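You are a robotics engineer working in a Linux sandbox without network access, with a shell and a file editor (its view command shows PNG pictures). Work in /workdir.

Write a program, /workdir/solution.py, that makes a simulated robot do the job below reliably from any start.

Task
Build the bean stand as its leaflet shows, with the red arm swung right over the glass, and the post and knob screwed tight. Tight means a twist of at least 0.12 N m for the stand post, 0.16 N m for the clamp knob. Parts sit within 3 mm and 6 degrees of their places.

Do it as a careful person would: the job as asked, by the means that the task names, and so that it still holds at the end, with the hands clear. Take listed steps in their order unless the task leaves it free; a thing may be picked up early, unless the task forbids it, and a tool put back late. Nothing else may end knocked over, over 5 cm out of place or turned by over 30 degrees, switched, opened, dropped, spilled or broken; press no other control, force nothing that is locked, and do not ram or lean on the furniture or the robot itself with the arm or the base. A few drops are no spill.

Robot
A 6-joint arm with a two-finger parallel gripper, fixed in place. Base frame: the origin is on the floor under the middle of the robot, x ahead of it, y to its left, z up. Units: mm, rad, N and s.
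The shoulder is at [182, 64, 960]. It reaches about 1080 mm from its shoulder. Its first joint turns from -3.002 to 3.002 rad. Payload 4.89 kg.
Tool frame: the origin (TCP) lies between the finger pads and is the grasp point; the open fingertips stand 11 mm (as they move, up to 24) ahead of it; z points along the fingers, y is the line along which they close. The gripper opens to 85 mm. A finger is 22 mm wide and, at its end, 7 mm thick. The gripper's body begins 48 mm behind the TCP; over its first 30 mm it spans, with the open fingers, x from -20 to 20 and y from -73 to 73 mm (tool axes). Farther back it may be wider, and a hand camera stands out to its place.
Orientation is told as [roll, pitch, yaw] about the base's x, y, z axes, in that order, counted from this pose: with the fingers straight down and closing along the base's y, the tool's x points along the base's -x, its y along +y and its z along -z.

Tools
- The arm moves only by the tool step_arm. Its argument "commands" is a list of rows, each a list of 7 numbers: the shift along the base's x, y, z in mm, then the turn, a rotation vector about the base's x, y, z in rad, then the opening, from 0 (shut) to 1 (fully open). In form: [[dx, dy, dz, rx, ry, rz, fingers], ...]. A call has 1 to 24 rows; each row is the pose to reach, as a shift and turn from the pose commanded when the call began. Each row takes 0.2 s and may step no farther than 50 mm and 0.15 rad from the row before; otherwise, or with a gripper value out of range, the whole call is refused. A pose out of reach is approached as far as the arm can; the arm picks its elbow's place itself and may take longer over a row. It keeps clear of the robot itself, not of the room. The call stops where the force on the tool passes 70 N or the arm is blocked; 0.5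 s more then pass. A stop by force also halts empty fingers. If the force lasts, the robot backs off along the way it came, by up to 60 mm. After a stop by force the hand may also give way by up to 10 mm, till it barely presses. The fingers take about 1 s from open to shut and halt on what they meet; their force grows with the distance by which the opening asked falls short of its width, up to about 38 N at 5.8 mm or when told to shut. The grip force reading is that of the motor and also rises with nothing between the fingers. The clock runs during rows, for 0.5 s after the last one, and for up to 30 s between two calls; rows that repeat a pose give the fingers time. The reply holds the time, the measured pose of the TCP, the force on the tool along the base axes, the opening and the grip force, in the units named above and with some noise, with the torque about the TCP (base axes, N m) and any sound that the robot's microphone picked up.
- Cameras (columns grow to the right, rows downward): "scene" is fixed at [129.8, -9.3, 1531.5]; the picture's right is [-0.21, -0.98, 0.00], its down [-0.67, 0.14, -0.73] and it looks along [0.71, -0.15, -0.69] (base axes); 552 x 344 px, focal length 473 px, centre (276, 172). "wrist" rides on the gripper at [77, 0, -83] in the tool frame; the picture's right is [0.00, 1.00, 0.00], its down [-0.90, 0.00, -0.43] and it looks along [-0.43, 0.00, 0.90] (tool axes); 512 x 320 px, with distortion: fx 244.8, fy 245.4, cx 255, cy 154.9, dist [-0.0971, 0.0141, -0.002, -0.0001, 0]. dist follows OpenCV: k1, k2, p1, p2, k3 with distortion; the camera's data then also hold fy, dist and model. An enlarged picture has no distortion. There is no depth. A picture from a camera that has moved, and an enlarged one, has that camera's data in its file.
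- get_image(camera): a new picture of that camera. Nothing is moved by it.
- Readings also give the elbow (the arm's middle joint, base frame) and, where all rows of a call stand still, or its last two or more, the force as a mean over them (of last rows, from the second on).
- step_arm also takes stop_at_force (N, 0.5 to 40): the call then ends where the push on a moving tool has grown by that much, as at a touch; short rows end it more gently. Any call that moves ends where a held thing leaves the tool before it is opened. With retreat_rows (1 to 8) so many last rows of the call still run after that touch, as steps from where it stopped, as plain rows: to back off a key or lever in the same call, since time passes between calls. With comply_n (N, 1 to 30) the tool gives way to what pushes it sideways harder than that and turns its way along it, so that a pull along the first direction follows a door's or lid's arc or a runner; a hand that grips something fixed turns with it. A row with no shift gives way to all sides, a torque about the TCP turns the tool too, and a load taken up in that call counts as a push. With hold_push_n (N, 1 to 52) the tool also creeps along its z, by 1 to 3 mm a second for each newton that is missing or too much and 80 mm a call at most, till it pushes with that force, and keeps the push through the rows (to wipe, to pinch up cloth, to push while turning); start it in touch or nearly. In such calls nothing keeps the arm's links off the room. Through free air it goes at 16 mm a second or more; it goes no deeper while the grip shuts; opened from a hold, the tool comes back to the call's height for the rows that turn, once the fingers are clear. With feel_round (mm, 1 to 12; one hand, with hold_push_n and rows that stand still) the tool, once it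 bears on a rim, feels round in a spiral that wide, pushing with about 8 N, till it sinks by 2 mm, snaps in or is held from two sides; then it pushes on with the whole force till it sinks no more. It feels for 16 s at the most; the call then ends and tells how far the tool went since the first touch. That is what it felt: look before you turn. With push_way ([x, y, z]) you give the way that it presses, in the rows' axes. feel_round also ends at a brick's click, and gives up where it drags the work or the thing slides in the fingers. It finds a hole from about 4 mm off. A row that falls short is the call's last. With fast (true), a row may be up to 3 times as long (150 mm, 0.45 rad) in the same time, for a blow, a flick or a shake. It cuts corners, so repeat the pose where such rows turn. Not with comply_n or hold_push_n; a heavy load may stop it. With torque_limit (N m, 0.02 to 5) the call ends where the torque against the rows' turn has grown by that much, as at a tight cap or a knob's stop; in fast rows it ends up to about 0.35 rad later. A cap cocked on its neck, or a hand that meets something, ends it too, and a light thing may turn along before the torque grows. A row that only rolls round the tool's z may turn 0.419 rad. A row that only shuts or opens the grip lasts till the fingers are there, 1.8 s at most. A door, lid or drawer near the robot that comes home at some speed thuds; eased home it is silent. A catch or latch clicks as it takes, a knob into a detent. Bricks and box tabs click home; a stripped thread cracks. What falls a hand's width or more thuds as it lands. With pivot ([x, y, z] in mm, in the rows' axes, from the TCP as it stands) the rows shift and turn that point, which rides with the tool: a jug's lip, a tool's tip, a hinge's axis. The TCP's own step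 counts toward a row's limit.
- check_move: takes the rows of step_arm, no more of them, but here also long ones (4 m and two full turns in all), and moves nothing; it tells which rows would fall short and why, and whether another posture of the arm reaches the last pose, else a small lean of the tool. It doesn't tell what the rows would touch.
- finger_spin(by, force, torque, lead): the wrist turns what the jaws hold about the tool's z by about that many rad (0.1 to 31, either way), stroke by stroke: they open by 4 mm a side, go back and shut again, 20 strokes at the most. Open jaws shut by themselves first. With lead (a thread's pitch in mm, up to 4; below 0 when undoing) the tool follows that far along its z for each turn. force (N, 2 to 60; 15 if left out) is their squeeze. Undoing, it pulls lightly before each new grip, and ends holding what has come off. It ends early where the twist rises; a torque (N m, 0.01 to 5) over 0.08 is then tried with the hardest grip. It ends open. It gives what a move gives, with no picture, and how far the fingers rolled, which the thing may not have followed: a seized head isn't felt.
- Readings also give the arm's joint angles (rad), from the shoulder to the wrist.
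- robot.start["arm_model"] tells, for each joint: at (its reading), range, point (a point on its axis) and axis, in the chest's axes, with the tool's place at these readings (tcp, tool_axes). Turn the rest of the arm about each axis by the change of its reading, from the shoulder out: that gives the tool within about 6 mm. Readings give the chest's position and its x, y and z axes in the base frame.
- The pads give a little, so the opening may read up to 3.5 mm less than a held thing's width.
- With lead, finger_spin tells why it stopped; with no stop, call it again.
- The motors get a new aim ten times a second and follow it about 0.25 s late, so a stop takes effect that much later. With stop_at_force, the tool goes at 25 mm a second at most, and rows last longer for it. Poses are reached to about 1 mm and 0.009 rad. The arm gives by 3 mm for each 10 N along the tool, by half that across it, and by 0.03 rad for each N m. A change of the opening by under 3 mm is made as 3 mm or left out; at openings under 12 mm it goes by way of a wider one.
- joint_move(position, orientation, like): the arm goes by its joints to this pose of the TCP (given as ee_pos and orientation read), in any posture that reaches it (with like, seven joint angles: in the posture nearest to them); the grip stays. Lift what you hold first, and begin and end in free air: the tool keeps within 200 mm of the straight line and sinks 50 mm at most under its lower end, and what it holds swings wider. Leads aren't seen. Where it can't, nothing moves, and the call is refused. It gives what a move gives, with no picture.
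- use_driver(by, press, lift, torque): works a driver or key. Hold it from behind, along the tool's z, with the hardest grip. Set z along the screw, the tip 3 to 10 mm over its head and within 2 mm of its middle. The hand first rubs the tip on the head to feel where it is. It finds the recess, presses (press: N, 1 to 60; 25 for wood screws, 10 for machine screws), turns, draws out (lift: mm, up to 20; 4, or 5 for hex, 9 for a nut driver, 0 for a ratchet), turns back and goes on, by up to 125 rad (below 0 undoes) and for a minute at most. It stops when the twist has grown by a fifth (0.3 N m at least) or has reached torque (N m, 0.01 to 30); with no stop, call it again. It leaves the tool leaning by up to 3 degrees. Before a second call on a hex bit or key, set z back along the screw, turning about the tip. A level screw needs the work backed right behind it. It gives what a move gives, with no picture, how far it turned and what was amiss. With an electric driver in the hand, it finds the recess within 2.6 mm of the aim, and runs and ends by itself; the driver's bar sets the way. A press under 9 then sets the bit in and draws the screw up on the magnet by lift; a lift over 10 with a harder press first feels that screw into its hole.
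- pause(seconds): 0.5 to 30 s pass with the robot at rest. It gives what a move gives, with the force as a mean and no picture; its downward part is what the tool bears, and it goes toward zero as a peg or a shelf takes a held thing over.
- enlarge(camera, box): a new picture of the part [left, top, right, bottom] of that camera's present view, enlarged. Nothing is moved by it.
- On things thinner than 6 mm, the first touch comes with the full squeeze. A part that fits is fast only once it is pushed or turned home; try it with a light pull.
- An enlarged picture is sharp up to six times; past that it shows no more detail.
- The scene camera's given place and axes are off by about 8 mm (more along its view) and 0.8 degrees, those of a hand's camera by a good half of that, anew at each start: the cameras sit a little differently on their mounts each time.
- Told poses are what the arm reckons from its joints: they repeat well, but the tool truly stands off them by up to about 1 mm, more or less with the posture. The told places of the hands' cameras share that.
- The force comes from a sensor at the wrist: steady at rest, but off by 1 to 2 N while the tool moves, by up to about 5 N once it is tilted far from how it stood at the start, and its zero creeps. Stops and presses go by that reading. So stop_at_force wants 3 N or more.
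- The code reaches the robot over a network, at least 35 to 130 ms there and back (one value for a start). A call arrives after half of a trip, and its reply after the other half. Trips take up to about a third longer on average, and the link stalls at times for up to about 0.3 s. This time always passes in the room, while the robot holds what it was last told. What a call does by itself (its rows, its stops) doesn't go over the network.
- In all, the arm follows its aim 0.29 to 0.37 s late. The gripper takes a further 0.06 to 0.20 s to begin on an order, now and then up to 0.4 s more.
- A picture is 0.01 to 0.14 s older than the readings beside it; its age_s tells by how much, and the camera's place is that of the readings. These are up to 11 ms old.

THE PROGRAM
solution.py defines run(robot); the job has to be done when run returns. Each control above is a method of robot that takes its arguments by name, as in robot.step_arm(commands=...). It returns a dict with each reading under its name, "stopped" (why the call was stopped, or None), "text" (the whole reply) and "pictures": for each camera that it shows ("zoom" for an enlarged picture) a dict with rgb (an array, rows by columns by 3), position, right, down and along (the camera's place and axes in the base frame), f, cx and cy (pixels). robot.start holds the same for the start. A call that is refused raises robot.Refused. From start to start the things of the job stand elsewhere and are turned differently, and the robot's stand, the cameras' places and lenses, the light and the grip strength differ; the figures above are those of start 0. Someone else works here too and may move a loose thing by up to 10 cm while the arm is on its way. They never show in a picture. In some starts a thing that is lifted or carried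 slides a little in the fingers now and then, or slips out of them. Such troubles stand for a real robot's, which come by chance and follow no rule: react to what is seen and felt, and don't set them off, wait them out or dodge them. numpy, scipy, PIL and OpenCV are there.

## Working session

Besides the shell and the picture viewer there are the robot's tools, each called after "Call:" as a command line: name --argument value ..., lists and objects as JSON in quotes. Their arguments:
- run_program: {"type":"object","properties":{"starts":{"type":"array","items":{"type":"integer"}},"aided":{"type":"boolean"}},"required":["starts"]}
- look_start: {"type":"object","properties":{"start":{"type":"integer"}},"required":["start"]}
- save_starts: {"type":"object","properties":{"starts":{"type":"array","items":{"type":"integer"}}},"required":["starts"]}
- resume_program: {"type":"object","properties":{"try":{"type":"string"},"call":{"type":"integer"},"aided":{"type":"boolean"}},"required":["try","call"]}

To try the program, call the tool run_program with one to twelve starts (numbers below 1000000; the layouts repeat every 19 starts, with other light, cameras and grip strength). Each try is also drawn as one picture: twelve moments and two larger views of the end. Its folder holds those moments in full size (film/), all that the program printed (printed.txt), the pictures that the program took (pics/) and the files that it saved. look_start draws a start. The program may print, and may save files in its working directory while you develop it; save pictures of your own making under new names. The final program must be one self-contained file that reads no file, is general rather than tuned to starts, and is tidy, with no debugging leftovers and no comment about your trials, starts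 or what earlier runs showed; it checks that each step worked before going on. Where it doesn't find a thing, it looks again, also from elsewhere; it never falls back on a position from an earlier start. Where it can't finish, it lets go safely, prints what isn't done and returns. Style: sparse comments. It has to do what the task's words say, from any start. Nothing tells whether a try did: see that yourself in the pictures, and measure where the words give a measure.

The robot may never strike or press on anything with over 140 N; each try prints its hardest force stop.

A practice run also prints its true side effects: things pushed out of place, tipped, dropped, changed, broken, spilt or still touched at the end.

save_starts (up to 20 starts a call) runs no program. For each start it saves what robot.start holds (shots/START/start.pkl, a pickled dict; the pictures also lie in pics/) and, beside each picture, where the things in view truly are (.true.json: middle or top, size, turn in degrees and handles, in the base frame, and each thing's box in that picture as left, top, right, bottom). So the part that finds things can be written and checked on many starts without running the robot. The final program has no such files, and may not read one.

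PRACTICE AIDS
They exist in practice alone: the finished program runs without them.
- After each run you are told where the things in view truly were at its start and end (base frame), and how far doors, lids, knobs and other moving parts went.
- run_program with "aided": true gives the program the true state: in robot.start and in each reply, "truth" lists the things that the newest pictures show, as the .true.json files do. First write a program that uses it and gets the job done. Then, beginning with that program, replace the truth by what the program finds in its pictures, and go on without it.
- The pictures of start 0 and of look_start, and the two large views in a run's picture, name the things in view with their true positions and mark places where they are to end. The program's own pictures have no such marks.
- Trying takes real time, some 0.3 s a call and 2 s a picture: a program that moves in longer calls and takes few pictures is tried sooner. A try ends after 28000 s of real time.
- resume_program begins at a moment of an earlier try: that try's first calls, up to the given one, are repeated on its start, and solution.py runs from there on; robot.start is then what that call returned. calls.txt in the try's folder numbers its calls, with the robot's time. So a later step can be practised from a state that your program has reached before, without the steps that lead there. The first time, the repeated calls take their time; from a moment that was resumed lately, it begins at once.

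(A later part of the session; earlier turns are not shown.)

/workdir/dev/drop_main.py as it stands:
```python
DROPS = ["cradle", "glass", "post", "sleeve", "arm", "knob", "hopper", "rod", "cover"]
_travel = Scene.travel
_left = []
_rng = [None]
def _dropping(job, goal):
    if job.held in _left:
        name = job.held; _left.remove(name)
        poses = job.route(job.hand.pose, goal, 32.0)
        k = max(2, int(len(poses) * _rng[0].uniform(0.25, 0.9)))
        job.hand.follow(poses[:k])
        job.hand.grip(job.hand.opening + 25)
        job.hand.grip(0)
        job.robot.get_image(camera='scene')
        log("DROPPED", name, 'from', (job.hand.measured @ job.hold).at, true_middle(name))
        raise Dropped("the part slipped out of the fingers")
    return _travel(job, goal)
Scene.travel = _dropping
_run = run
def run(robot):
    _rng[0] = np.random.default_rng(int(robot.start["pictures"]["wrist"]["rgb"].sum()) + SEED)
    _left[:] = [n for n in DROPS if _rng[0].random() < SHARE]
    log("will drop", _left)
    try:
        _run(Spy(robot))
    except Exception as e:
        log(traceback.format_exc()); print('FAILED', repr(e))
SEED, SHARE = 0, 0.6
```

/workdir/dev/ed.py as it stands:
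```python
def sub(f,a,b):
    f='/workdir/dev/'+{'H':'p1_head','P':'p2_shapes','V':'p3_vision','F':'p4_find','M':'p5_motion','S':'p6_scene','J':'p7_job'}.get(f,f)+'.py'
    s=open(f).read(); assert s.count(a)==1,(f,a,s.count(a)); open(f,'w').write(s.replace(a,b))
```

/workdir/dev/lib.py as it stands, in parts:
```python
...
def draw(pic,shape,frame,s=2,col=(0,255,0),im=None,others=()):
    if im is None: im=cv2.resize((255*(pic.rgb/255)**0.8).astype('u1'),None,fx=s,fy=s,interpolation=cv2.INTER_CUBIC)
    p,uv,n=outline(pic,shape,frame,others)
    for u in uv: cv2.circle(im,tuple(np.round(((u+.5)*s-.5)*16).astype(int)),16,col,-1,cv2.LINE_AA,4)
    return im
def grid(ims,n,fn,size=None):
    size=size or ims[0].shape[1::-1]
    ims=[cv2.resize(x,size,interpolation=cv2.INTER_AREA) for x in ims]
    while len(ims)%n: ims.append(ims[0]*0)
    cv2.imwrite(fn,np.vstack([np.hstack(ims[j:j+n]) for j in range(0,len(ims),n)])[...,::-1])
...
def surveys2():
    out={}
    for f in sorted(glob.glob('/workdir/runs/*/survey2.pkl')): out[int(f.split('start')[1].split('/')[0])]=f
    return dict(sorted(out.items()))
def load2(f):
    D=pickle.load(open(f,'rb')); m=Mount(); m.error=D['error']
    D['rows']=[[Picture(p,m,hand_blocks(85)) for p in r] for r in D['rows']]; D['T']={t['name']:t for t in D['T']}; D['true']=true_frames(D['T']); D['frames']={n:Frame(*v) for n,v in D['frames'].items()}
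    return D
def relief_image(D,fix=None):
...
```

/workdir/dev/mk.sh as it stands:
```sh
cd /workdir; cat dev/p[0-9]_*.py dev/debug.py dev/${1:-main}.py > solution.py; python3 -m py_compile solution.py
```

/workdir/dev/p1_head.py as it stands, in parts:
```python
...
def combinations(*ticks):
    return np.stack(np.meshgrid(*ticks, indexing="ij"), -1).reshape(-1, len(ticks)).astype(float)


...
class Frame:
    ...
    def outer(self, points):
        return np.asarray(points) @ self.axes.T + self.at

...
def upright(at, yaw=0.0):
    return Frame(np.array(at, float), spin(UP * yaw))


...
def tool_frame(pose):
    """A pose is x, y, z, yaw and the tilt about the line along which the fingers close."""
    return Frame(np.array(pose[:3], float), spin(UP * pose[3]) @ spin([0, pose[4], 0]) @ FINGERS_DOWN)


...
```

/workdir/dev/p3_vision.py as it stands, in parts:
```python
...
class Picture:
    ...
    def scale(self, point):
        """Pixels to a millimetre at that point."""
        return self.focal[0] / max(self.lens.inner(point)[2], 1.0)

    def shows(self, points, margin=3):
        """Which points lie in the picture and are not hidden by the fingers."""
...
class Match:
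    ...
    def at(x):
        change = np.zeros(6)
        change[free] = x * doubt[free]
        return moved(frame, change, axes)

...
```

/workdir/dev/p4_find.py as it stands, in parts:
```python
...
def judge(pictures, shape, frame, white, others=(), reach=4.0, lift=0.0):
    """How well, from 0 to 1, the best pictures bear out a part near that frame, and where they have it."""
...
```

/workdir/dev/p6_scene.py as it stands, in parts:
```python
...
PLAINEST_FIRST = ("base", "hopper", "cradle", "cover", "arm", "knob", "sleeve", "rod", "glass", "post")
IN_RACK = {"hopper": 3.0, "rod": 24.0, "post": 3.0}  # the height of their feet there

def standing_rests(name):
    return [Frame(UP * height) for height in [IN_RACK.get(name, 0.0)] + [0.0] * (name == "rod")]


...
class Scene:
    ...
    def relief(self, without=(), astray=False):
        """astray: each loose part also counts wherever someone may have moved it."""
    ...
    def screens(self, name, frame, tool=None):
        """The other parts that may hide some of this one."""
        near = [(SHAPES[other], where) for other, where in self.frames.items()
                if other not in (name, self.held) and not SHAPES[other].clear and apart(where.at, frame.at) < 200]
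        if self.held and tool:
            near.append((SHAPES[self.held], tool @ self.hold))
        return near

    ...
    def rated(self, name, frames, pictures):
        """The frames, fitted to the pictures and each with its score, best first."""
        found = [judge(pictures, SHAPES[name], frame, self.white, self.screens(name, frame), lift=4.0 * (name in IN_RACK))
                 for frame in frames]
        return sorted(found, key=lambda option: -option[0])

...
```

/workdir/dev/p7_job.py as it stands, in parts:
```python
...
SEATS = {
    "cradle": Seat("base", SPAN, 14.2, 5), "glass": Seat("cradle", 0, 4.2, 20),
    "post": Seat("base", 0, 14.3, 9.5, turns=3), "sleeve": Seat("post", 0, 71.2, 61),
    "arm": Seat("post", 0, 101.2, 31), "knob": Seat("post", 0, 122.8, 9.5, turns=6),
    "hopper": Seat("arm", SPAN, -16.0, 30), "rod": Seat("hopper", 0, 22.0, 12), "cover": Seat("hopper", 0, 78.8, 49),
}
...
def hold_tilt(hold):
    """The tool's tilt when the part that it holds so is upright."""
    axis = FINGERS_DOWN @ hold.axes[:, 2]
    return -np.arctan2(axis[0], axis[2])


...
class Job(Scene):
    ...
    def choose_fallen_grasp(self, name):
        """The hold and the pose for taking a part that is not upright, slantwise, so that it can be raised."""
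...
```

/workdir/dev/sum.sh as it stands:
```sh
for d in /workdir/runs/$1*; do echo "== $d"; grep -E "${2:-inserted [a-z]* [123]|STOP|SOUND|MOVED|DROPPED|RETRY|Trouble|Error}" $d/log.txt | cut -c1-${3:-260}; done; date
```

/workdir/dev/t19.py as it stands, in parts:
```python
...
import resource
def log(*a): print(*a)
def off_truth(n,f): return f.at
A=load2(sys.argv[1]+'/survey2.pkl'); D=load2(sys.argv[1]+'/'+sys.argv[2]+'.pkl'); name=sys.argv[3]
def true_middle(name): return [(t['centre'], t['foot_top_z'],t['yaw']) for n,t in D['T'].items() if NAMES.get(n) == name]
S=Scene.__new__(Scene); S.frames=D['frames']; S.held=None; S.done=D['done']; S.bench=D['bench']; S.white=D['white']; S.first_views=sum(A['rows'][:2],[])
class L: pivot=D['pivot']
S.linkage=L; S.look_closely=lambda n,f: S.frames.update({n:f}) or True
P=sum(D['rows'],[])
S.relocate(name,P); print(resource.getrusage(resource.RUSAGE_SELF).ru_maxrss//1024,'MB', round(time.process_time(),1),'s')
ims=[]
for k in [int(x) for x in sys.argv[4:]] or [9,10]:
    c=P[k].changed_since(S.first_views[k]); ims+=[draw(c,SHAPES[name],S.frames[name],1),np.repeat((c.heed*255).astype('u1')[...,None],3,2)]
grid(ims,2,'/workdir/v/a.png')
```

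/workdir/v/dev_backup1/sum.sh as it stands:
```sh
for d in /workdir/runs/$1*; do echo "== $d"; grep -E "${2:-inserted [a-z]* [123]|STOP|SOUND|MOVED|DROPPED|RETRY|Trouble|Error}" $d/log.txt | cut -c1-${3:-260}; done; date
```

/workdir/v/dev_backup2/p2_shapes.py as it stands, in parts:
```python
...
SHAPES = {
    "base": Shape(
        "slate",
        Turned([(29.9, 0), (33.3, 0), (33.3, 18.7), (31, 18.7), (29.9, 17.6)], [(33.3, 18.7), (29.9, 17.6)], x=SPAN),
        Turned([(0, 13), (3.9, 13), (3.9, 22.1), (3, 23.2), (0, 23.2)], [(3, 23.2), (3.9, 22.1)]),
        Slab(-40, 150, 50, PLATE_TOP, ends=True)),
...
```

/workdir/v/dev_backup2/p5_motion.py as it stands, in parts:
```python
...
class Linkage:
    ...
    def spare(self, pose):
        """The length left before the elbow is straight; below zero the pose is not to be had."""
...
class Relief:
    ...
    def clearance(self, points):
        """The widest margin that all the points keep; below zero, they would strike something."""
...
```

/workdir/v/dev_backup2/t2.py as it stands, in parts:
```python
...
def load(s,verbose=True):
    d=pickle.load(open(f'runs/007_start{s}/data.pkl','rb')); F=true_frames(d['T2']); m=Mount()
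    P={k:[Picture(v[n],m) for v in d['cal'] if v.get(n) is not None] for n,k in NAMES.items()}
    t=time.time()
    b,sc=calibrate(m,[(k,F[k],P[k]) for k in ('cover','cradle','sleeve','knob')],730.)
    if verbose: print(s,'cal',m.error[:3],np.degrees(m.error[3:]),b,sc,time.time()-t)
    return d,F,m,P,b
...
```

View /workdir/v/a.png

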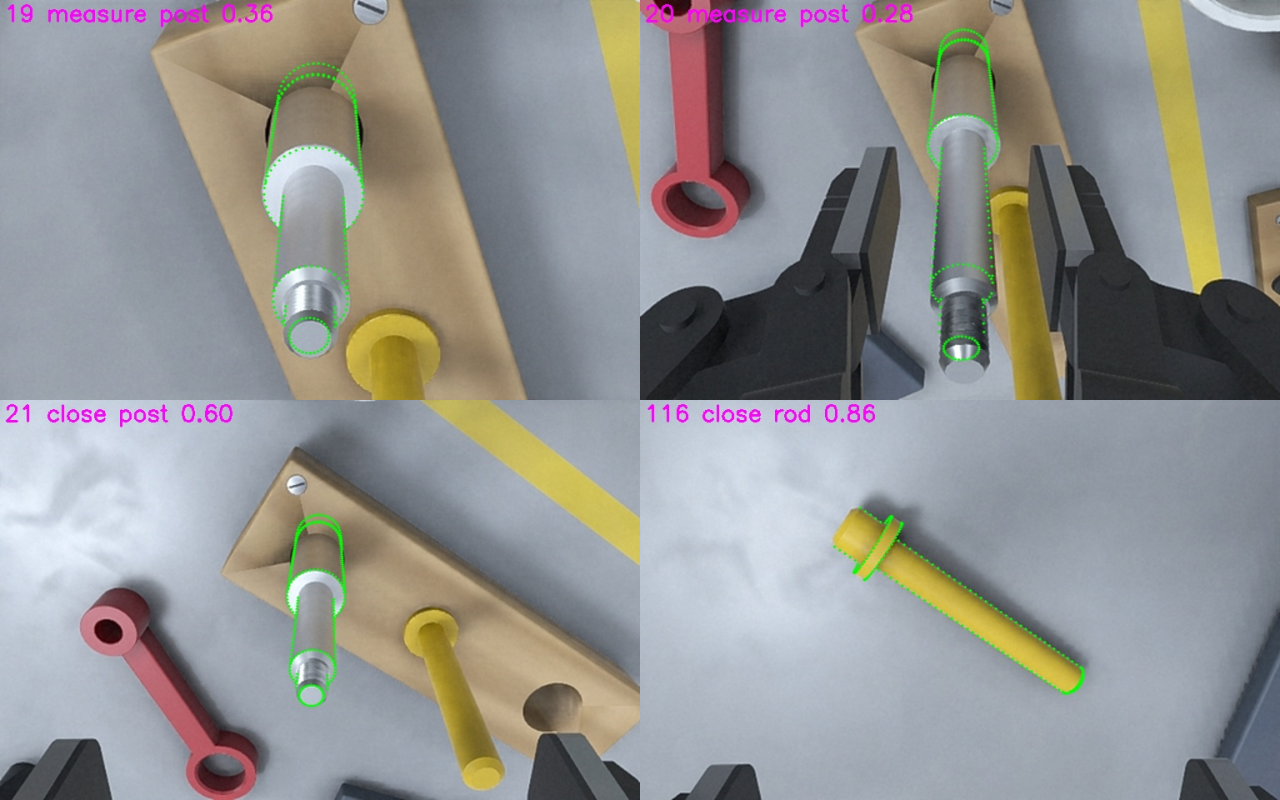

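```bash
cd /workdir; grep -E "measure (base|knob|arm|hopper|cover)" runs/029_start47/log.txt | cut -c1-130 | tail -42; grep calibrated runs/029_start47/log.txt
```

```text
  [79] measure base [908.88 -20.8  730.75] 0.55 [0. 0.] [ 2.57  2.59 -0.12]
  [80] measure arm [907.95 -21.79 845.27] 0.95 [-1.63  0.89] [ 0.7  -0.69  0.34]
  [81] measure arm [907.6  -22.19 845.4 ] 0.95 [-1.65  1.11] [-0.35 -0.4   0.13]
  [82] measure base [908.96 -21.4  730.62] 0.72 [0. 0.] [ 0.08 -0.6  -0.13]
  [83] measure arm [907.86 -22.14 844.61] 0.92 [-1.18  1.02] [0.18 0.64 0.34]
  [84] measure arm [907.73 -22.14 844.81] 0.96 [-1.58  0.74] [-0.13  0.    0.2 ]
  [85] measure base [908.94 -21.39 730.48] 0.7 [0. 0.] [-0.02  0.01 -0.14]
  [86] measure arm [907.83 -22.1  844.12] 0.92 [-1.26  0.53] [0.13 0.03 0.45]
  [87] measure knob [908.44 -22.12 867.56] 0.67 [0. 0.] [-2.24 -2.09 -0.1 ]
  [88] measure base [908.2  -22.97 730.26] 0.52 [0. 0.] [-0.73 -1.58 -0.22]
  [89] measure knob [907.72 -21.75 867.43] 0.65 [0. 0.] [-2.27 -0.07  0.37]
  [90] measure base [908.79 -21.33 730.16] 0.7 [0. 0.] [ 0.58  1.64 -0.09]
  [91] measure arm [907.77 -21.95 844.27] 0.96 [-1.27  0.59] [0.09 0.09 0.46]
  [92] measure arm [907.7  -22.05 844.69] 0.95 [-1.3   0.81] [-0.07 -0.1   0.42]
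  [93] measure base [908.73 -21.23 730.07] 0.77 [0. 0.] [-0.05  0.1  -0.09]
  [94] measure arm [907.61 -21.91 844.12] 0.93 [-1.08  0.68] [-0.04  0.03  0.53]
  [95] measure knob [908.15 -22.01 867.74] 0.65 [0. 0.] [-0.1 -2.   0.5]
  [96] measure base [908.27 -22.81 729.99] 0.61 [0. 0.] [-0.46 -1.58 -0.08]
  [97] measure knob [907.78 -21.79 867.88] 0.67 [0. 0.] [-2.28 -0.27  1.08]
  [98] measure base [908.84 -21.29 729.93] 0.78 [0. 0.] [ 0.56  1.52 -0.06]
  [99] measure arm [907.76 -21.97 843.66] 0.92 [-0.94  0.55] [0.06 0.   0.68]
  [100] measure arm [907.52 -21.94 844.23] 0.93 [-1.14  0.6 ] [-0.25  0.03  0.56]
  [101] measure base [908.82 -21.14 729.84] 0.71 [0. 0.] [-0.02  0.15 -0.09]
  [102] measure arm [907.72 -21.81 843.85] 0.92 [-1.08  0.56] [ 0.22 -0.02  0.71]
  [103] measure knob [908.05 -22.05 867.91] 0.63 [0. 0.] [-0.28 -1.93  0.19]
  [104] measure base [908.09 -22.77 729.8 ] 0.6 [0. 0.] [-0.72 -1.63 -0.04]
  [105] measure knob [907.66 -21.78 867.9 ] 0.69 [0. 0.] [-2.23 -0.3   1.29]
  [106] measure base [908.7  -21.51 729.71] 0.78 [0. 0.] [ 0.6   1.26 -0.09]
  [107] measure arm [907.73 -22.21 844.23] 0.94 [-1.11  0.78] [ 0.14 -0.03  0.51]
  [108] measure hopper [522.3   60.19 730.04] 0.83 [0. 0.] [1.1  0.89 0.17]
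  [109] measure hopper [522.4   60.51 730.28] 0.62 [0. 0.] [0.1  0.31 0.24]
  [110] measure arm [907.83 -23.11 845.09] 0.86 [-1.02  0.61] [ 0.1  -0.9   0.86]
  [113] measure hopper [823.92  29.16 826.73] 0.73 [-1.34  1.2 ] [ 0.89 -0.07 -0.29]
  [122] measure hopper [823.87  28.84 826.56] 0.86 [-1.28  1.16] [ 1.59  1.09 -0.18]
  [126] measure cover [1047.62 -191.93  730.71] 0.89 [0. 0.] [-0.38  0.77 -0.15]
  [127] measure cover [1047.91 -191.59  730.94] 0.83 [0. 0.] [0.29 0.33 0.23]
  [134] measure cover [770.49  99.14 730.76] 0.8 [0. 0.] [-0.1   0.14 -0.14]
  [135] measure cover [770.86  99.09 730.96] 0.76 [0. 0.] [ 0.36 -0.05  0.19]
  [136] measure hopper [824.04  28.63 826.49] 0.79 [-1.34  1.42] [-0.3  -0.72 -0.06]
  [140] measure cover [822.76  30.16 905.57] 0.83 [-1.78  1.66] [ 0.56 -0.42  0.32]
  [141] measure base [907.56 -22.26 729.75] 0.61 [0. 0.] [1.01 1.74 0.03]
  [142] measure cover [822.79  30.19 905.39] 0.84 [-1.87  1.66] [ 0.06 -0.07 -0.21]
calibrated [ 1.47 -1.08  6.53] [-0.21  0.3   0.24] 730.87 0.15 [('knob', 10), ('sleeve', 7)]
```

```bash
cd /workdir; python3 - <<'E'
exec(open('dev/ed.py').read())
sub('S','''IN_RACK = {"hopper": 3.0, "rod": 24.0, "post": 3.0}  # the height of their feet there''','''IN_RACK = {"hopper": 1.5, "rod": 24.0, "post": 3.0}  # about the height of their feet, in the rack or out of it''')
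sub('S','''        found = [judge(pictures, SHAPES[name], frame, self.white, self.screens(name, frame), lift=4.0 * (name in IN_RACK))
                 for frame in frames]
''','''        found = [judge(pictures, SHAPES[name], frame, self.white, self.screens(name, frame)) for frame in frames]
''')
sub('S','''IN_RACK = {"hopper": 1.5, "rod": 24.0, "post": 3.0}  # about the height of their feet, in the rack or out of it''','''FOOT_HEIGHTS = {"hopper": [1.5], "rod": [24.0, 0.0], "post": [3.0]}  # of the parts that may stand in the rack''')
sub('S','''[IN_RACK.get(name, 0.0)] + [0.0] * (name == "rod")]''','''FOOT_HEIGHTS.get(name, [0.0])]''')
E
grep -n IN_RACK dev/p*.py
cat > dev/t20.py <<'E'
exec(open('/workdir/dev/lib.py').read())
for s,f in surveys2().items():
    D=load2(f); P=sum(D['rows'],[]); out=[]
    for n in ('post','rod','hopper'):
        if n not in D['true']: continue
        t=D['true'][n]; h={'hopper':1.5,'rod':24,'post':3}[n]
        sc,fr=judge(P,SHAPES[n],upright([*t.at[:2]+1,D['bench']+h]),D['white'])
        out.append(f"{n} {sc:.2f} {fr.at-t.at}")
    print(s,*out)
E
python3 dev/t20.py; sed -i 's/array(/(/g' /dev/null; sed -i 's/^SEED, SHARE = .*/SEED, SHARE = 1, 0.55/' dev/drop_main.py; sh dev/mk.sh drop_main
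```

```text
20 post 0.48 [-0.2   1.   -0.68] rod 0.52 [0.2  0.2  0.32] hopper 0.75 [-0.2   1.    1.82]Traceback (most recent call last):
  File "/workdir/dev/t20.py", line 3, in <module>
    D=load2(f); P=sum(D['rows'],[]); out=[]
  File "<string>", line 58, in load2
TypeError: string indices must be integers, not 'str'
sed: couldn't edit /dev/null: not a regular file
```

Call:
run_program --starts '[28,32,40,41]' --aided true

```text
start 28: the program ran to its end; ended at 1146 s after 563 calls; force stops 0; side effects: none; picture: runs/030_start28/film.png
truly, at the start (base frame, mm): stand base middle [860.0, 6.0, 741.0], turned 149.0 degrees; glass cradle middle [933.0, -220.0, 742.0], turned -63.0 degrees; measuring glass middle [796.0, -135.0, 763.0], turned -117.0 degrees; spacer sleeve middle [716.0, -164.0, 745.0], turned 88.0 degrees; swing arm middle [679.0, -61.0, 741.0], turned 14.0 degrees; bean hopper middle [521.0, 60.0, 772.0], turned -93.0 degrees; stopper rod middle [649.0, 69.0, 806.0], turned -45.0 degrees; hopper cover middle [1047.0, -192.0, 742.0], turned -67.0 degrees; stand post middle [608.0, 28.0, 800.0], turned -45.0 degrees; clamp knob middle [735.0, -227.0, 741.0], turned 132.0 degrees; dome night light middle [336.0, 223.0, 773.0], turned -45.0 degrees; yellow bulb adapter middle [392.0, 279.0, 777.0], turned -45.0 degrees; red bulb middle [397.0, 162.0, 772.0], turned -45.0 degrees; blue bulb middle [453.0, 218.0, 772.0], turned -45.0 degrees; blue bulb adapter middle [457.0, 101.0, 777.0], turned -45.0 degrees; green bulb adapter middle [514.0, 158.0, 777.0], turned -45.0 degrees
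truly, at the end (base frame, mm): stand base middle [860.0, 6.0, 741.0], turned 149.0 degrees; glass cradle middle [821.0, 29.0, 756.0], turned -43.0 degrees; measuring glass middle [822.0, 29.0, 781.0], turned -105.0 degrees; spacer sleeve middle [907.0, -23.0, 830.0], turned 164.0 degrees; swing arm middle [766.0, 12.0, 755.0], turned 131.0 degrees; bean hopper middle [521.0, 60.0, 772.0], turned -93.0 degrees; stopper rod middle [649.0, 69.0, 806.0], turned -45.0 degrees; hopper cover middle [1047.0, -192.0, 742.0], turned -67.0 degrees; stand post middle [907.0, -22.0, 810.0], turned -68.0 degrees; clamp knob middle [735.0, -227.0, 741.0], turned 132.0 degrees; green bulb adapter middle [514.0, 158.0, 777.0], turned -45.0 degrees; blue bulb adapter middle [457.0, 101.0, 777.0], turned -45.0 degrees; blue bulb middle [453.0, 218.0, 772.0], turned -45.0 degrees; red bulb middle [397.0, 162.0, 772.0], turned -45.0 degrees; bean stand leaflet middle [970.0, 158.0, 863.0], turned -45.0 degrees; yellow bulb adapter middle [392.0, 279.0, 777.0], turned -45.0 degrees
truly, parts that move: brown mailer left inner wall turns from 90 (shut) to 0 (open) degrees: 0 at the start, 0 to 0 on the way, 0 at the end; brown mailer left wall top turns from 90 (shut) to 0 (open) degrees: 0 at the start, 0 to 0 on the way, 0 at the end; brown mailer left front ear turns from 90 (shut) to 0 (open) degrees: -0 at the start, -0 to -0 on the way, -0 at the end; brown mailer left outer wall turns from 90 (shut) to 0 (open) degrees: -0 at the start, -0 to -0 on the way, -0 at the end; brown mailer left back ear turns from 90 (shut) to 0 (open) degrees: 0 at the start, 0 to 0 on the way, 0 at the end; brown mailer left lid wing turns from 90 (shut) to 0 (open) degrees: 0 at the start, 0 to 0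 on the way, 0 at the end
Trouble: the part slipped out of the fingers.
Trouble: the part slipped out of the fingers.
Trouble: the part slipped out of the fingers.
Trouble: the part slipped out of the fingers.
Trouble: no way to take the arm.
Trouble: no way to take the arm.
solution.py:1254: RuntimeWarning: invalid value encountered in arccos
  note("close", name, pictures[0], shape, frame, share, others, score, evidence, np.degrees(np.arccos(frame.axes[2, 2])))
Trouble: no way to take the arm.
solution.py:1224: RuntimeWarning: invalid value encountered in arccos
  log("  relocate", name, [(round(s, 2), f.outer(middle).round(), round(np.degrees(np.arccos(f.axes[2, 2])))) for s, f in options[:6] + options[-1:]], true_middle(name))
Trouble: cannot convert float NaN to integer.
Stopped: cannot convert float NaN to integer. Not done: fitting the arm, fitting the knob, clamping the arm over the glass, fitting the hopper, fitting the rod, fitting the cover, checking the whole.

start 32: the program ran to its end; ended at 1376 s after 674 calls; force stops 0; side effects: none; picture: runs/030_start32/film.png
truly, at the start (base frame, mm): stand base middle [975.0, 129.0, 741.0], turned -44.0 degrees; glass cradle middle [1013.0, -176.0, 742.0], turned 145.0 degrees; measuring glass middle [859.0, -59.0, 763.0], turned -6.0 degrees; spacer sleeve middle [924.0, -227.0, 745.0], turned -39.0 degrees; swing arm middle [756.0, 23.0, 741.0], turned -56.0 degrees; bean hopper middle [819.0, 310.0, 772.0], turned 125.0 degrees; stopper rod middle [755.0, 175.0, 806.0], turned -45.0 degrees; hopper cover middle [813.0, 109.0, 742.0], turned -136.0 degrees; stand post middle [714.0, 134.0, 800.0], turned -45.0 degrees; clamp knob middle [590.0, 118.0, 741.0], turned 84.0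 degrees; blue bulb adapter middle [564.0, 207.0, 777.0], turned -45.0 degrees; green bulb adapter middle [620.0, 264.0, 777.0], turned -45.0 degrees; red bulb middle [503.0, 268.0, 772.0], turned -45.0 degrees; blue bulb middle [559.0, 325.0, 772.0], turned -45.0 degrees; dome night light middle [442.0, 329.0, 773.0], turned -45.0 degrees; yellow bulb adapter middle [499.0, 385.0, 777.0], turned -45.0 degrees
truly, at the end (base frame, mm): stand base middle [975.0, 129.0, 741.0], turned -44.0 degrees; glass cradle middle [1007.0, 97.0, 756.0], turned 162.0 degrees; measuring glass middle [1007.0, 97.0, 781.0], turned 6.0 degrees; spacer sleeve middle [935.0, 167.0, 830.0], turned -13.0 degrees; swing arm middle [974.0, 130.0, 854.0], turned -44.0 degrees; bean hopper middle [1008.0, 98.0, 868.0], turned 111.0 degrees; stopper rod middle [1008.0, 98.0, 900.0], turned -51.0 degrees; hopper cover middle [1009.0, 98.0, 917.0], turned -114.0 degrees; stand post middle [935.0, 167.0, 810.0], turned -66.0 degrees; clamp knob middle [935.0, 167.0, 878.0], turned 136.0 degrees; bean stand leaflet middle [1092.0, 250.0, 863.0], turned -45.0 degrees; green bulb adapter middle [620.0, 264.0, 777.0], turned -45.0 degrees
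truly, parts that move: brown mailer left inner wall turns from 90 (shut) to 0 (open) degrees: 0 at the start, 0 to 0 on the way, 0 at the end; brown mailer left lid wing turns from 90 (shut) to 0 (open) degrees: 0 at the start, 0 to 0 on the way, 0 at the end; brown mailer left wall top turns from 90 (shut) to 0 (open) degrees: 0 at the start, 0 to 0 on the way, 0 at the end; brown mailer left outer wall turns from 90 (shut) to 0 (open) degrees: -0 at the start, -0 to -0 on the way, -0 at the end; brown mailer left front ear turns from 90 (shut) to 0 (open) degrees: -0 at the start, -0 to -0 on the way, -0 at the end; brown mailer left back ear turns from 90 (shut) to 0 (open) degrees: 0 at the start, 0 to 0 on the way, 0 at the end
Trouble: the part slipped out of the fingers.
Trouble: the part slipped out of the fingers.
Trouble: the part is out of view.
Trouble: the part slipped out of the fingers.
The bean stand is built.

start 40: the program ran to its end; ended at 703 s after 335 calls; force stops 0; side effects: none; picture: runs/030_start40/film.png
truly, at the start (base frame, mm): stand base middle [869.0, -2.0, 741.0], turned -50.0 degrees; glass cradle middle [999.0, -150.0, 742.0], turned -169.0 degrees; measuring glass middle [842.0, -130.0, 763.0], turned 124.0 degrees; spacer sleeve middle [724.0, 14.0, 745.0], turned -174.0 degrees; swing arm middle [683.0, -67.0, 741.0], turned -45.0 degrees; bean hopper middle [666.0, 215.0, 772.0], turned -55.0 degrees; stopper rod middle [649.0, 69.0, 806.0], turned -45.0 degrees; hopper cover middle [877.0, -272.0, 742.0], turned 2.0 degrees; stand post middle [608.0, 28.0, 800.0], turned -45.0 degrees; clamp knob middle [725.0, -210.0, 741.0], turned 147.0 degrees; blue bulb adapter middle [457.0, 101.0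, 777.0], turned -45.0 degrees; green bulb adapter middle [514.0, 158.0, 777.0], turned -45.0 degrees; red bulb middle [397.0, 162.0, 772.0], turned -45.0 degrees; blue bulb middle [453.0, 218.0, 772.0], turned -45.0 degrees
truly, at the end (base frame, mm): stand base middle [869.0, -2.0, 741.0], turned -50.0 degrees; glass cradle middle [899.0, -36.0, 756.0], turned -104.0 degrees; measuring glass middle [963.0, -171.0, 756.0], turned -178.0 degrees; spacer sleeve middle [724.0, 14.0, 745.0], turned -174.0 degrees; swing arm middle [683.0, -67.0, 741.0], turned -45.0 degrees; bean hopper middle [666.0, 215.0, 772.0], turned -55.0 degrees; stopper rod middle [649.0, 69.0, 806.0], turned -45.0 degrees; hopper cover middle [877.0, -272.0, 742.0], turned 2.0 degrees; stand post middle [608.0, 28.0, 800.0], turned -45.0 degrees; clamp knob middle [774.0, -267.0, 741.0], turned 149.0 degrees; lens box middle [1022.0, -279.0, 739.0], turned 43.0 degrees; fuse box middle [955.0, -346.0, 739.0], turned 39.0 degrees; bean stand leaflet middle [959.0, 162.0, 863.0], turned -45.0 degrees; brown mailer left inner wall middle [1017.0, -372.0, 731.0], turned to 0.0 degrees (shut 90.0, open 0.0); brown mailer left wall top middle [1040.0, -395.0, 731.0], turned to 0.0 degrees (shut 90.0, open 0.0)
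truly, parts that move: brown mailer left inner wall turns from 90 (shut) to 0 (open) degrees: 0 at the start, 0 to 0 on the way, 0 at the end; brown mailer left wall top turns from 90 (shut) to 0 (open) degrees: 0 at the start, 0 to 0 on the way, 0 at the end; brown mailer left front ear turns from 90 (shut) to 0 (open) degrees: -0 at the start, -0 to -0 on the way, -0 at the end; brown mailer left outer wall turns from 90 (shut) to 0 (open) degrees: -0 at the start, -0 to -0 on the way, -0 at the end; brown mailer left back ear turns from 90 (shut) to 0 (open) degrees: 0 at the start, 0 to 0 on the way, 0 at the end
Trouble: the part slipped out of the fingers.
Trouble: no way to take the fallen glass.
Trouble: no way to take the fallen glass.
Trouble: no way to take the fallen glass.
Trouble: no way to take the fallen glass.
Stopped: no way to take the fallen glass. Not done: fitting the glass, fitting the post, screwing the post tight, fitting the sleeve, fitting the arm, fitting the knob, clamping the arm over the glass, fitting the hopper, fitting the rod, fitting the cover, checking the whole.

start 41: the program ran to its end; ended at 907 s after 445 calls; force stops 0; side effects: none; picture: runs/030_start41/film.png
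truly, at the start (base frame, mm): stand base middle [770.0, 41.0, 741.0], turned -36.0 degrees; glass cradle middle [894.0, -58.0, 742.0], turned 134.0 degrees; measuring glass middle [904.0, -204.0, 763.0], turned -97.0 degrees; spacer sleeve middle [559.0, -82.0, 745.0], turned -108.0 degrees; swing arm middle [692.0, -104.0, 741.0], turned 57.0 degrees; bean hopper middle [642.0, -24.0, 772.0], turned 124.0 degrees; stopper rod middle [578.0, 69.0, 806.0], turned -45.0 degrees; hopper cover middle [769.0, -267.0, 742.0], turned 42.0 degrees; stand post middle [537.0, 28.0, 800.0], turned -45.0 degrees; clamp knob middle [619.0, -199.0, 741.0], turned -161.0 degrees; blue bulb middle [383.0, 218.0, 772.0], turned -45.0 degrees; green bulb adapter middle [443.0, 158.0, 777.0], turned -45.0 degrees; yellow bulb adapter middle [322.0, 279.0, 777.0], turned -45.0 degrees; red bulb middle [326.0, 162.0, 772.0], turned -45.0 degrees; blue bulb adapter middle [387.0, 101.0, 777.0], turned -45.0 degrees; dome night light middle [265.0, 223.0, 773.0], turned -45.0 degrees
truly, at the end (base frame, mm): stand base middle [770.0, 41.0, 741.0], turned -36.0 degrees; glass cradle middle [807.0, 14.0, 756.0], turned 135.0 degrees; measuring glass middle [806.0, 14.0, 781.0], turned -85.0 degrees; spacer sleeve middle [725.0, 74.0, 830.0], turned -112.0 degrees; swing arm middle [693.0, -3.0, 753.0], turned 106.0 degrees; bean hopper middle [642.0, -24.0, 772.0], turned 127.0 degrees; stopper rod middle [578.0, 69.0, 806.0], turned -45.0 degrees; hopper cover middle [769.0, -267.0, 742.0], turned 42.0 degrees; stand post middle [726.0, 73.0, 810.0], turned -75.0 degrees; clamp knob middle [619.0, -199.0, 741.0], turned -161.0 degrees; green bulb adapter middle [443.0, 158.0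, 777.0], turned -45.0 degrees; blue bulb adapter middle [387.0, 101.0, 777.0], turned -45.0 degrees; blue bulb middle [383.0, 218.0, 772.0], turned -45.0 degrees; red bulb middle [326.0, 162.0, 772.0], turned -45.0 degrees; bean stand leaflet middle [926.0, 134.0, 863.0], turned -45.0 degrees; yellow bulb adapter middle [322.0, 279.0, 777.0], turned -45.0 degrees
truly, parts that move: brown mailer left inner wall turns from 90 (shut) to 0 (open) degrees: 0 at the start, 0 to 0 on the way, 0 at the end; brown mailer left wall top turns from 90 (shut) to 0 (open) degrees: 0 at the start, 0 to 0 on the way, 0 at the end; brown mailer left front ear turns from 90 (shut) to 0 (open) degrees: -0 at the start, -0 to -0 on the way, -0 at the end; brown mailer left outer wall turns from 90 (shut) to 0 (open) degrees: -0 at the start, -0 to -0 on the way, -0 at the end; brown mailer left lid wing turns from 90 (shut) to 0 (open) degrees: 0 at the start, 0 to 0 on the way, 0 at the end; brown mailer left back ear turns from 90 (shut) to 0 (open) degrees: 0 at the start, 0 to 0 on the way, 0 at the end
Trouble: the part slipped out of the fingers.
Trouble: the part slipped out of the fingers.
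Trouble: the part slipped out of the fingers.
solution.py:1224: RuntimeWarning: invalid value encountered in arccos
  log("  relocate", name, [(round(s, 2), f.outer(middle).round(), round(np.degrees(np.arccos(f.axes[2, 2])))) for s, f in options[:6] + options[-1:]], true_middle(name))
Trouble: cannot convert float NaN to integer.
Trouble: cannot convert float NaN to integer.
Trouble: cannot convert float NaN to integer.
Trouble: cannot convert float NaN to integer.
Stopped: cannot convert float NaN to integer. Not done: fitting the arm, fitting the knob, clamping the arm over the glass, fitting the hopper, fitting the rod, fitting the cover, checking the whole.
```

```bash
cd /workdir; sed -i 's/array//g' runs/030*/log.txt; sh dev/sum.sh 030 'STOP|DROPPED|RETRY|set down|inspected' 170; for s in 28 40 41; do grep -E "close (arm|glass)" runs/030_start$s/log.txt | tail -7| cut -c1-100; done; grep -A14 -m1 "NaN" runs/030_start41/log.txt | cut -c1-150; grep -B3 "out of view" runs/030_start32/log.txt | cut -c1-200
```

```text
== /workdir/runs/030_start28
STOP 77 step_arm 174.9 [920.1, -178.6, 838.5] stopped in row 7: the held thing left the tool; the commanded pose is now the measured one
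RETRY Dropped('the part slipped out of the fingers') 174.9 [ 920.1  -178.6   838.5    -0.35   -0.  ] 
DROPPED glass from [820.04 -71.6  782.25] [([821.0, -73.0, 763.0], [58.0, 58.0, 66.0], [730.0, 796.0])]
RETRY Dropped('the part slipped out of the fingers') 325.1 [820.24 -71.88 849.36  -0.25   0.  ] 
DROPPED sleeve from [840.44 -25.79 890.04] [([841.0, -26.0, 759.0], [22.0, 21.0, 30.0], [744.0, 774.0])]
RETRY Dropped('the part slipped out of the fingers') 652.3 [840.13 -26.56 922.75  -0.19   0.  ] 
DROPPED arm from [800.6  -27.47 878.22] [([766.0, 12.0, 755.0], [132.0, 38.0, 22.0], [744.0, 766.0])]
RETRY Dropped('the part slipped out of the fingers') 813.3 [767.49   9.68 906.49   2.3    0.  ] 
RETRY Trouble('no way to take the arm') 905.6 [763.84  12.69 864.35  -1.37   0.  ] 
RETRY Trouble('no way to take the arm') 986.6 [763.73  12.63 863.8   -1.37   0.  ] 
RETRY Trouble('no way to take the arm') 1068.5 [763.6   12.97 864.45  -1.37   0.  ] 
RETRY ValueError('cannot convert float NaN to integer') 1125.6 [ 637.79   54.03 1079.9     0.09    0.  ] Traceback (most recent call last):
== /workdir/runs/030_start32
DROPPED sleeve from [949.42 -44.22 812.52] [([950.0, -44.0, 745.0], [22.0, 21.0, 30.0], [730.0, 760.0])]
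RETRY Dropped('the part slipped out of the fingers') 423.1 [947.45 -43.05 845.46  -0.2   -0.15] 
DROPPED arm from [801.12  94.29 837.77] [([821.0, 41.0, 741.0], [132.0, 38.0, 22.0], [730.0, 752.0])]
RETRY Dropped('the part slipped out of the fingers') 570.2 [829.93  60.54 867.12  -0.88  -0.3 ] 
RETRY Trouble('the part is out of view') 703.6 [928.12 169.93 919.93   2.41   0.72] 
set down arm [-0.51  0.35 -0.42] 0.33 [-0.21  0.72]
DROPPED cover from [826.99  88.03 887.67] [([825.0, 91.0, 742.0], [57.0, 57.0, 24.0], [730.0, 754.0])]
RETRY Dropped('the part slipped out of the fingers') 1267.2 [819.42  89.45 925.74  -0.09  -0.42] 
inspected 2.05
== /workdir/runs/030_start40
DROPPED glass from [911.49 -82.38 785.35] [([963.0, -171.0, 756.0], [58.0, 58.0, 66.0], [719.0, 792.0])]
RETRY Dropped('the part slipped out of the fingers') 216.7 [911.73 -83.02 851.73  -0.22   0.  ] 
RETRY Trouble('no way to take the fallen glass') 345.2 [ 951.95 -169.49  867.14   -1.53    0.  ] 
RETRY Trouble('no way to take the fallen glass') 463.4 [ 952.87 -173.54  865.4    -1.54    0.  ] 
RETRY Trouble('no way to take the fallen glass') 581.9 [ 952.77 -173.04  866.79   -1.54    0.  ] 
RETRY Trouble('no way to take the fallen glass') 693.2 [ 952.76 -172.81  866.83   -1.54    0.  ] 
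== /workdir/runs/030_start41
DROPPED cradle from [893.93 -57.54 811.87] [([877.0, -49.0, 742.0], [58.0, 58.0, 24.0], [730.0, 754.0])]
RETRY Dropped('the part slipped out of the fingers') 175.2 [893.92 -57.62 839.67  -0.23   0.  ] 
DROPPED sleeve from [593.26 -56.63 893.74] [([594.0, -56.0, 745.0], [22.0, 21.0, 30.0], [730.0, 760.0])]
RETRY Dropped('the part slipped out of the fingers') 506.5 [593.36 -56.74 925.21  -1.57   0.  ] 
DROPPED arm from [706.22   9.8  892.75] [([693.0, -3.0, 753.0], [132.0, 38.0, 22.0], [722.0, 785.0])]
RETRY Dropped('the part slipped out of the fingers') 645.2 [748.11  10.02 922.19   0.01  -0.42] 
RETRY ValueError('cannot convert float NaN to integer') 692.9 [ 581.74   82.77 1079.9     0.16    0.  ] Traceback (most recent call last):
RETRY ValueError('cannot convert float NaN to integer') 765.6 [ 581.74   82.77 1079.9     0.16    0.  ] Traceback (most recent call last):
RETRY ValueError('cannot convert float NaN to integer') 831.0 [ 581.74   82.77 1079.9     0.16    0.  ] Traceback (most recent call last):
RETRY ValueError('cannot convert float NaN to integer') 889.1 [ 581.74   82.77 1079.9     0.16    0.  ] Traceback (most recent call last):
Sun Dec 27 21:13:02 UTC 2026
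  [57] close arm [799.55 -26.68 743.46] 0.85 0.58 299.4 0.0
  [58] close arm [733.24  48.05 741.67] 0.32 0.25 12.88 0.0
  [59] close arm [799.82 -26.67 742.77] 0.87 0.6 307.4 0.0
  [60] close arm [799.97 -26.66 734.71] 0.33 0.36 14.82 0.0
  [61] close arm [733.46  48.17 734.26] 0.34 0.24 20.28 nan
  [62] close arm [799.82 -26.67 742.76] 0.86 0.59 303.4 0.0
  [63] close arm [733.42  48.06 741.98] 0.32 0.25 8.6 0.0
  [20] close glass [ 950.44 -141.42  754.01] 0.41 0.28 89.54 85.43
  [21] close glass [ 925.59 -183.7   761.9 ] 0.16 0.16 -110.56 86.3
  [22] close glass [ 979.3  -204.74  749.11] 0.17 0.17 -105.66 85.79
  [23] close glass [ 950.37 -141.22  754.63] 0.43 0.29 106.75 85.61
  [24] close glass [ 950.39 -141.31  754.57] 0.43 0.28 106.24 85.54
  [25] close glass [ 978.83 -205.14  749.63] 0.2 0.17 -78.28 86.68
  [26] close glass [ 918.13 -179.24  748.81] 0.15 0.17 -117.94 85.34
RETRY ValueError('cannot convert float NaN to integer') 692.9 [ 581.74   82.77 1079.9     0.16    0.  ] Traceback (most recent call last):
  File "solution.py", line 1858, in persist
    self.recover(name, trouble)
    ~~~~~~~~~~~~^^^^^^^^^^^^^^^
  File "solution.py", line 1849, in recover
    self.survey([name] * (name not in (self.held, *self.done)))
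    ~~~~~~~~~~~^^^^^^^^^^^^^^^^^^^^^^^^^^^^^^^^^^^^^^^^^^^^^^^^
  File "solution.py", line 1326, in survey
    doubtful = [name for name in (*doubtful, *missing) if not self.relocate(name, sum(rows, []))]
                                                              ~~~~~~~~~~~~~^^^^^^^^^^^^^^^^^^^^^
  File "solution.py", line 1224, in relocate
    log("  relocate", name, [(round(s, 2), f.outer(middle).round(), round(np.degrees(np.arccos(f.axes[2, 2])))) for s, f in options[:6] + options[-1:]
                                                                    ~~~~~^^^^^^^^^^^^^^^^^^^^^^^^^^^^^^^^^^^^^
ValueError: cannot convert float NaN to integer

  [41] measure arm [774.71  68.43 730.76] 0.87 [0. 0.] [-0.05  0.05  0.01]
gripped arm [-0.08  0.64 -0.14] 14.1 28.0 [2.59 0.72]
  [42] measure base [933.97 166.66 730.65] 0.41 [0. 0.] [ 0.07  3.87 -0.04]
RETRY Trouble('the part is out of view') 703.6 [928.12 169.93 919.93   2.41   0.72] 
```

```bash
cd /workdir; sed -i 's/np.arccos(f.axes\[2, 2\])/np.arccos(min(f.axes[2, 2], 1))/; s/np.degrees(np.arccos(frame.axes\[2, 2\]))/np.degrees(np.arccos(min(frame.axes[2, 2], 1)))/' dev/p6_scene.py dev/p7_job.py
python3 - <<'E'
s=open('/workdir/dev/lib.py').read()
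s=s.replace("D['T']={t['name']:t for t in D['T']};","D['T']=D['T'] if isinstance(D['T'],dict) else {t['name']:t for t in D['T']};")
s+='''
def log(*a): print(*a)
def fake_job(run,pk=None):
    pk=pk or sorted(glob.glob(f'/workdir/runs/{run}/again*.pkl'),key=os.path.getmtime)[-1]
    D=load2(pk if '/' in pk else f'/workdir/runs/{run}/{pk}.pkl')
    class R: start=pickle.load(open('/workdir/shots/0/start.pkl','rb'))
    J=Job(R); J.linkage.pivot=D['pivot']; J.frames=D['frames']; J.done=D['done']; J.bench=D['bench']; J.white=D['white']; J.fixtures=D['fixtures']; J.mount.error=D['error']
    A=load2(f'/workdir/runs/{run}/survey2.pkl')
    places=np.array([f.at[:2] for f in A['frames'].values()])
    spots=combinations(*(np.arange(low, high, 20) for low, high in zip(places.min(0), places.max(0))), J.bench)
    J.free_spots=spots[Delaunay(places).find_simplex(spots[:, :2]) >= 0]
    return J,D
'''
open('/workdir/dev/lib.py','w').write(s)
E
cat > dev/t21.py <<'E'
exec(open('/workdir/dev/lib.py').read())
ims=[]
for r in sys.argv[1:]:
    J,D=fake_job(r); ims.append(relief_image(D))
    n=[n for n in SEATS if n not in J.done][0]
    P=sum(D['rows'],[]); f=J.frames[n]
    p=max(P,key=lambda p:p.shows(f.outer(SHAPES[n].spots)).mean()*p.scale(f.at)); ims.append(draw(p,SHAPES[n],f,1))
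grid(ims,2,'/workdir/v/a.png',(560,400))
E
python3 dev/t21.py 030_start40 030_start28 030_start41; python3 dev/t20.py 2>&1 | cut -c1-130 | tail -22
```

```text
20 post 0.48 [-0.2   1.   -0.68] rod 0.52 [0.2  0.2  0.32] hopper 0.75 [-0.2   1.    1.82]
22 post 0.47 [ 1.   -1.    0.01] rod 0.47 [ 1.   -1.    1.01] hopper 0.83 [ 0.2  -1.    2.51]
23 post 0.38 [-1.   -0.2  -0.29] rod 0.44 [-1.   -1.8   0.71] hopper 0.78 [-1.   -1.    2.21]
28 post 0.49 [-1.    0.2  -1.65] rod 0.47 [-1.8   0.2  -0.65] hopper 0.81 [-1.8   0.2   0.85]
32 post 0.51 [-0.2  -0.2  -0.51] rod 0.54 [-1.   -1.    0.49] hopper 0.77 [-1.8  -1.8   1.99]
33 post 0.38 [ 0.2  -0.2   0.55] rod 0.56 [-0.2  -1.8   1.55] hopper 0.71 [-0.2  -1.    3.05]
35 post 0.46 [-1.   -0.2   0.03] rod 0.51 [-1.8  -1.8   1.03] hopper 0.77 [-0.2  -1.    2.53]
40 post 0.48 [ 0.2   1.   -0.07] rod 0.56 [-0.2  -0.2   0.93] hopper 0.75 [-0.2  -0.2   2.43]
41 post 0.43 [ 0.6  -0.2  -0.76] rod 0.45 [-0.2  -0.2   0.24] hopper 0.82 [-1.   -1.    1.74]
47 post 0.43 [ 1.   -1.   -0.13] rod 0.49 [-0.2  -1.    0.87] hopper 0.74 [-0.2  -1.    2.37]
```

View /workdir/v/a.png

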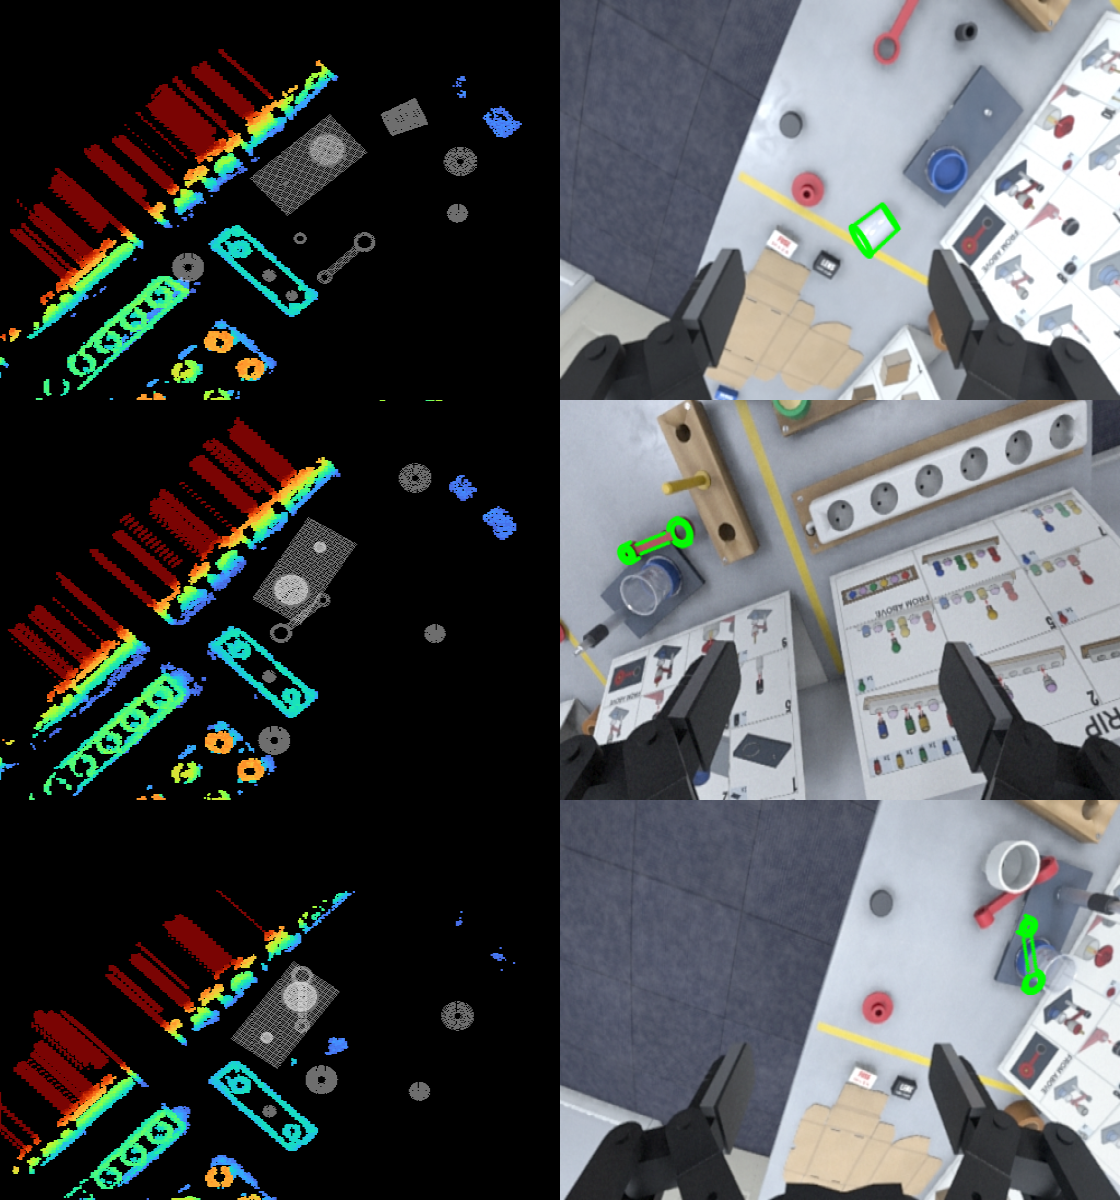

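```bash
cd /workdir; cat > dev/t22.py <<'E'
exec(open('/workdir/dev/lib.py').read())
J,D=fake_job(sys.argv[1]); n=sys.argv[2]
pc=J.pose_cost; cs=J.choose_spot
def p(relief,poses,points,rise):
    c=pc(relief,poses,points,rise)
    if rise==70: print('take',poses[0],'spare',J.linkage.spare(poses[0]),J.linkage.spare(poses[0]+[0,0,70,0,0]),'room',relief.clearance(tool_frame(poses[0]).outer(points)),c)
    return c
def s(name,hold,*a):
    r=cs(name,hold,*a); print('   spot',hold_tilt(hold),r); return r
J.pose_cost=p; J.choose_spot=s
print(J.frames[n], J.bench, J.linkage.length)
print(J.choose_fallen_grasp(n))
E
python3 dev/t22.py 030_start40 glass 2>&1 | cut -c1-170
```

```text
Frame(at=array([ 950.37, -141.22,  754.63]), axes=array([[ 0.03,  0.91,  0.41],
       [-0.07,  0.41, -0.91],
       [-1.  , -0.  ,  0.08]])) 730.9330761498086 817.0843633503297
take [ 967.66 -179.36  770.34   -1.15    0.  ] spare -2.9389040272648117 -10.391020335402345 room 22 inf
take [ 970.13 -184.81  768.81   -1.15    0.5 ] spare -87.40445907651872 -94.69592391004437 room 22 inf
take [ 970.78 -186.25  767.79   -1.15    0.65] spare -114.51376141214041 -120.96190920691834 room 22 inf
take [ 971.36 -187.52  766.55   -1.15    0.8 ] spare -141.92121977326053 -147.22918494461658 room 22 inf
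take [ 971.86 -188.61  765.11   -1.15    0.95] spare -169.37722321473836 -173.2768700528709 room 15 inf
take [ 967.66 -179.36  770.34    2.     -0.  ] spare -2.9389040272648117 -10.391020335402345 room 22 inf
take [ 970.13 -184.81  768.81    2.     -0.5 ] spare -87.40445907651872 -94.69592391004437 room 22 inf
take [ 970.78 -186.25  767.79    2.     -0.65] spare -114.51376141214041 -120.96190920691834 room 22 inf
take [ 971.36 -187.52  766.55    2.     -0.8 ] spare -141.92121977326053 -147.22918494461658 room 10 inf
take [ 971.86 -188.61  765.11    2.     -0.95] spare -169.37722321473836 -173.2768700528709 room -1 inf
Traceback (most recent call last):
  File "/workdir/dev/t22.py", line 12, in <module>
    print(J.choose_fallen_grasp(n))
          ~~~~~~~~~~~~~~~~~~~~~^^^
  File "/workdir/dev/p7_job.py", line 215, in choose_fallen_grasp
    raise Trouble(f"no way to take the fallen {name}")
Trouble: no way to take the fallen glass
```

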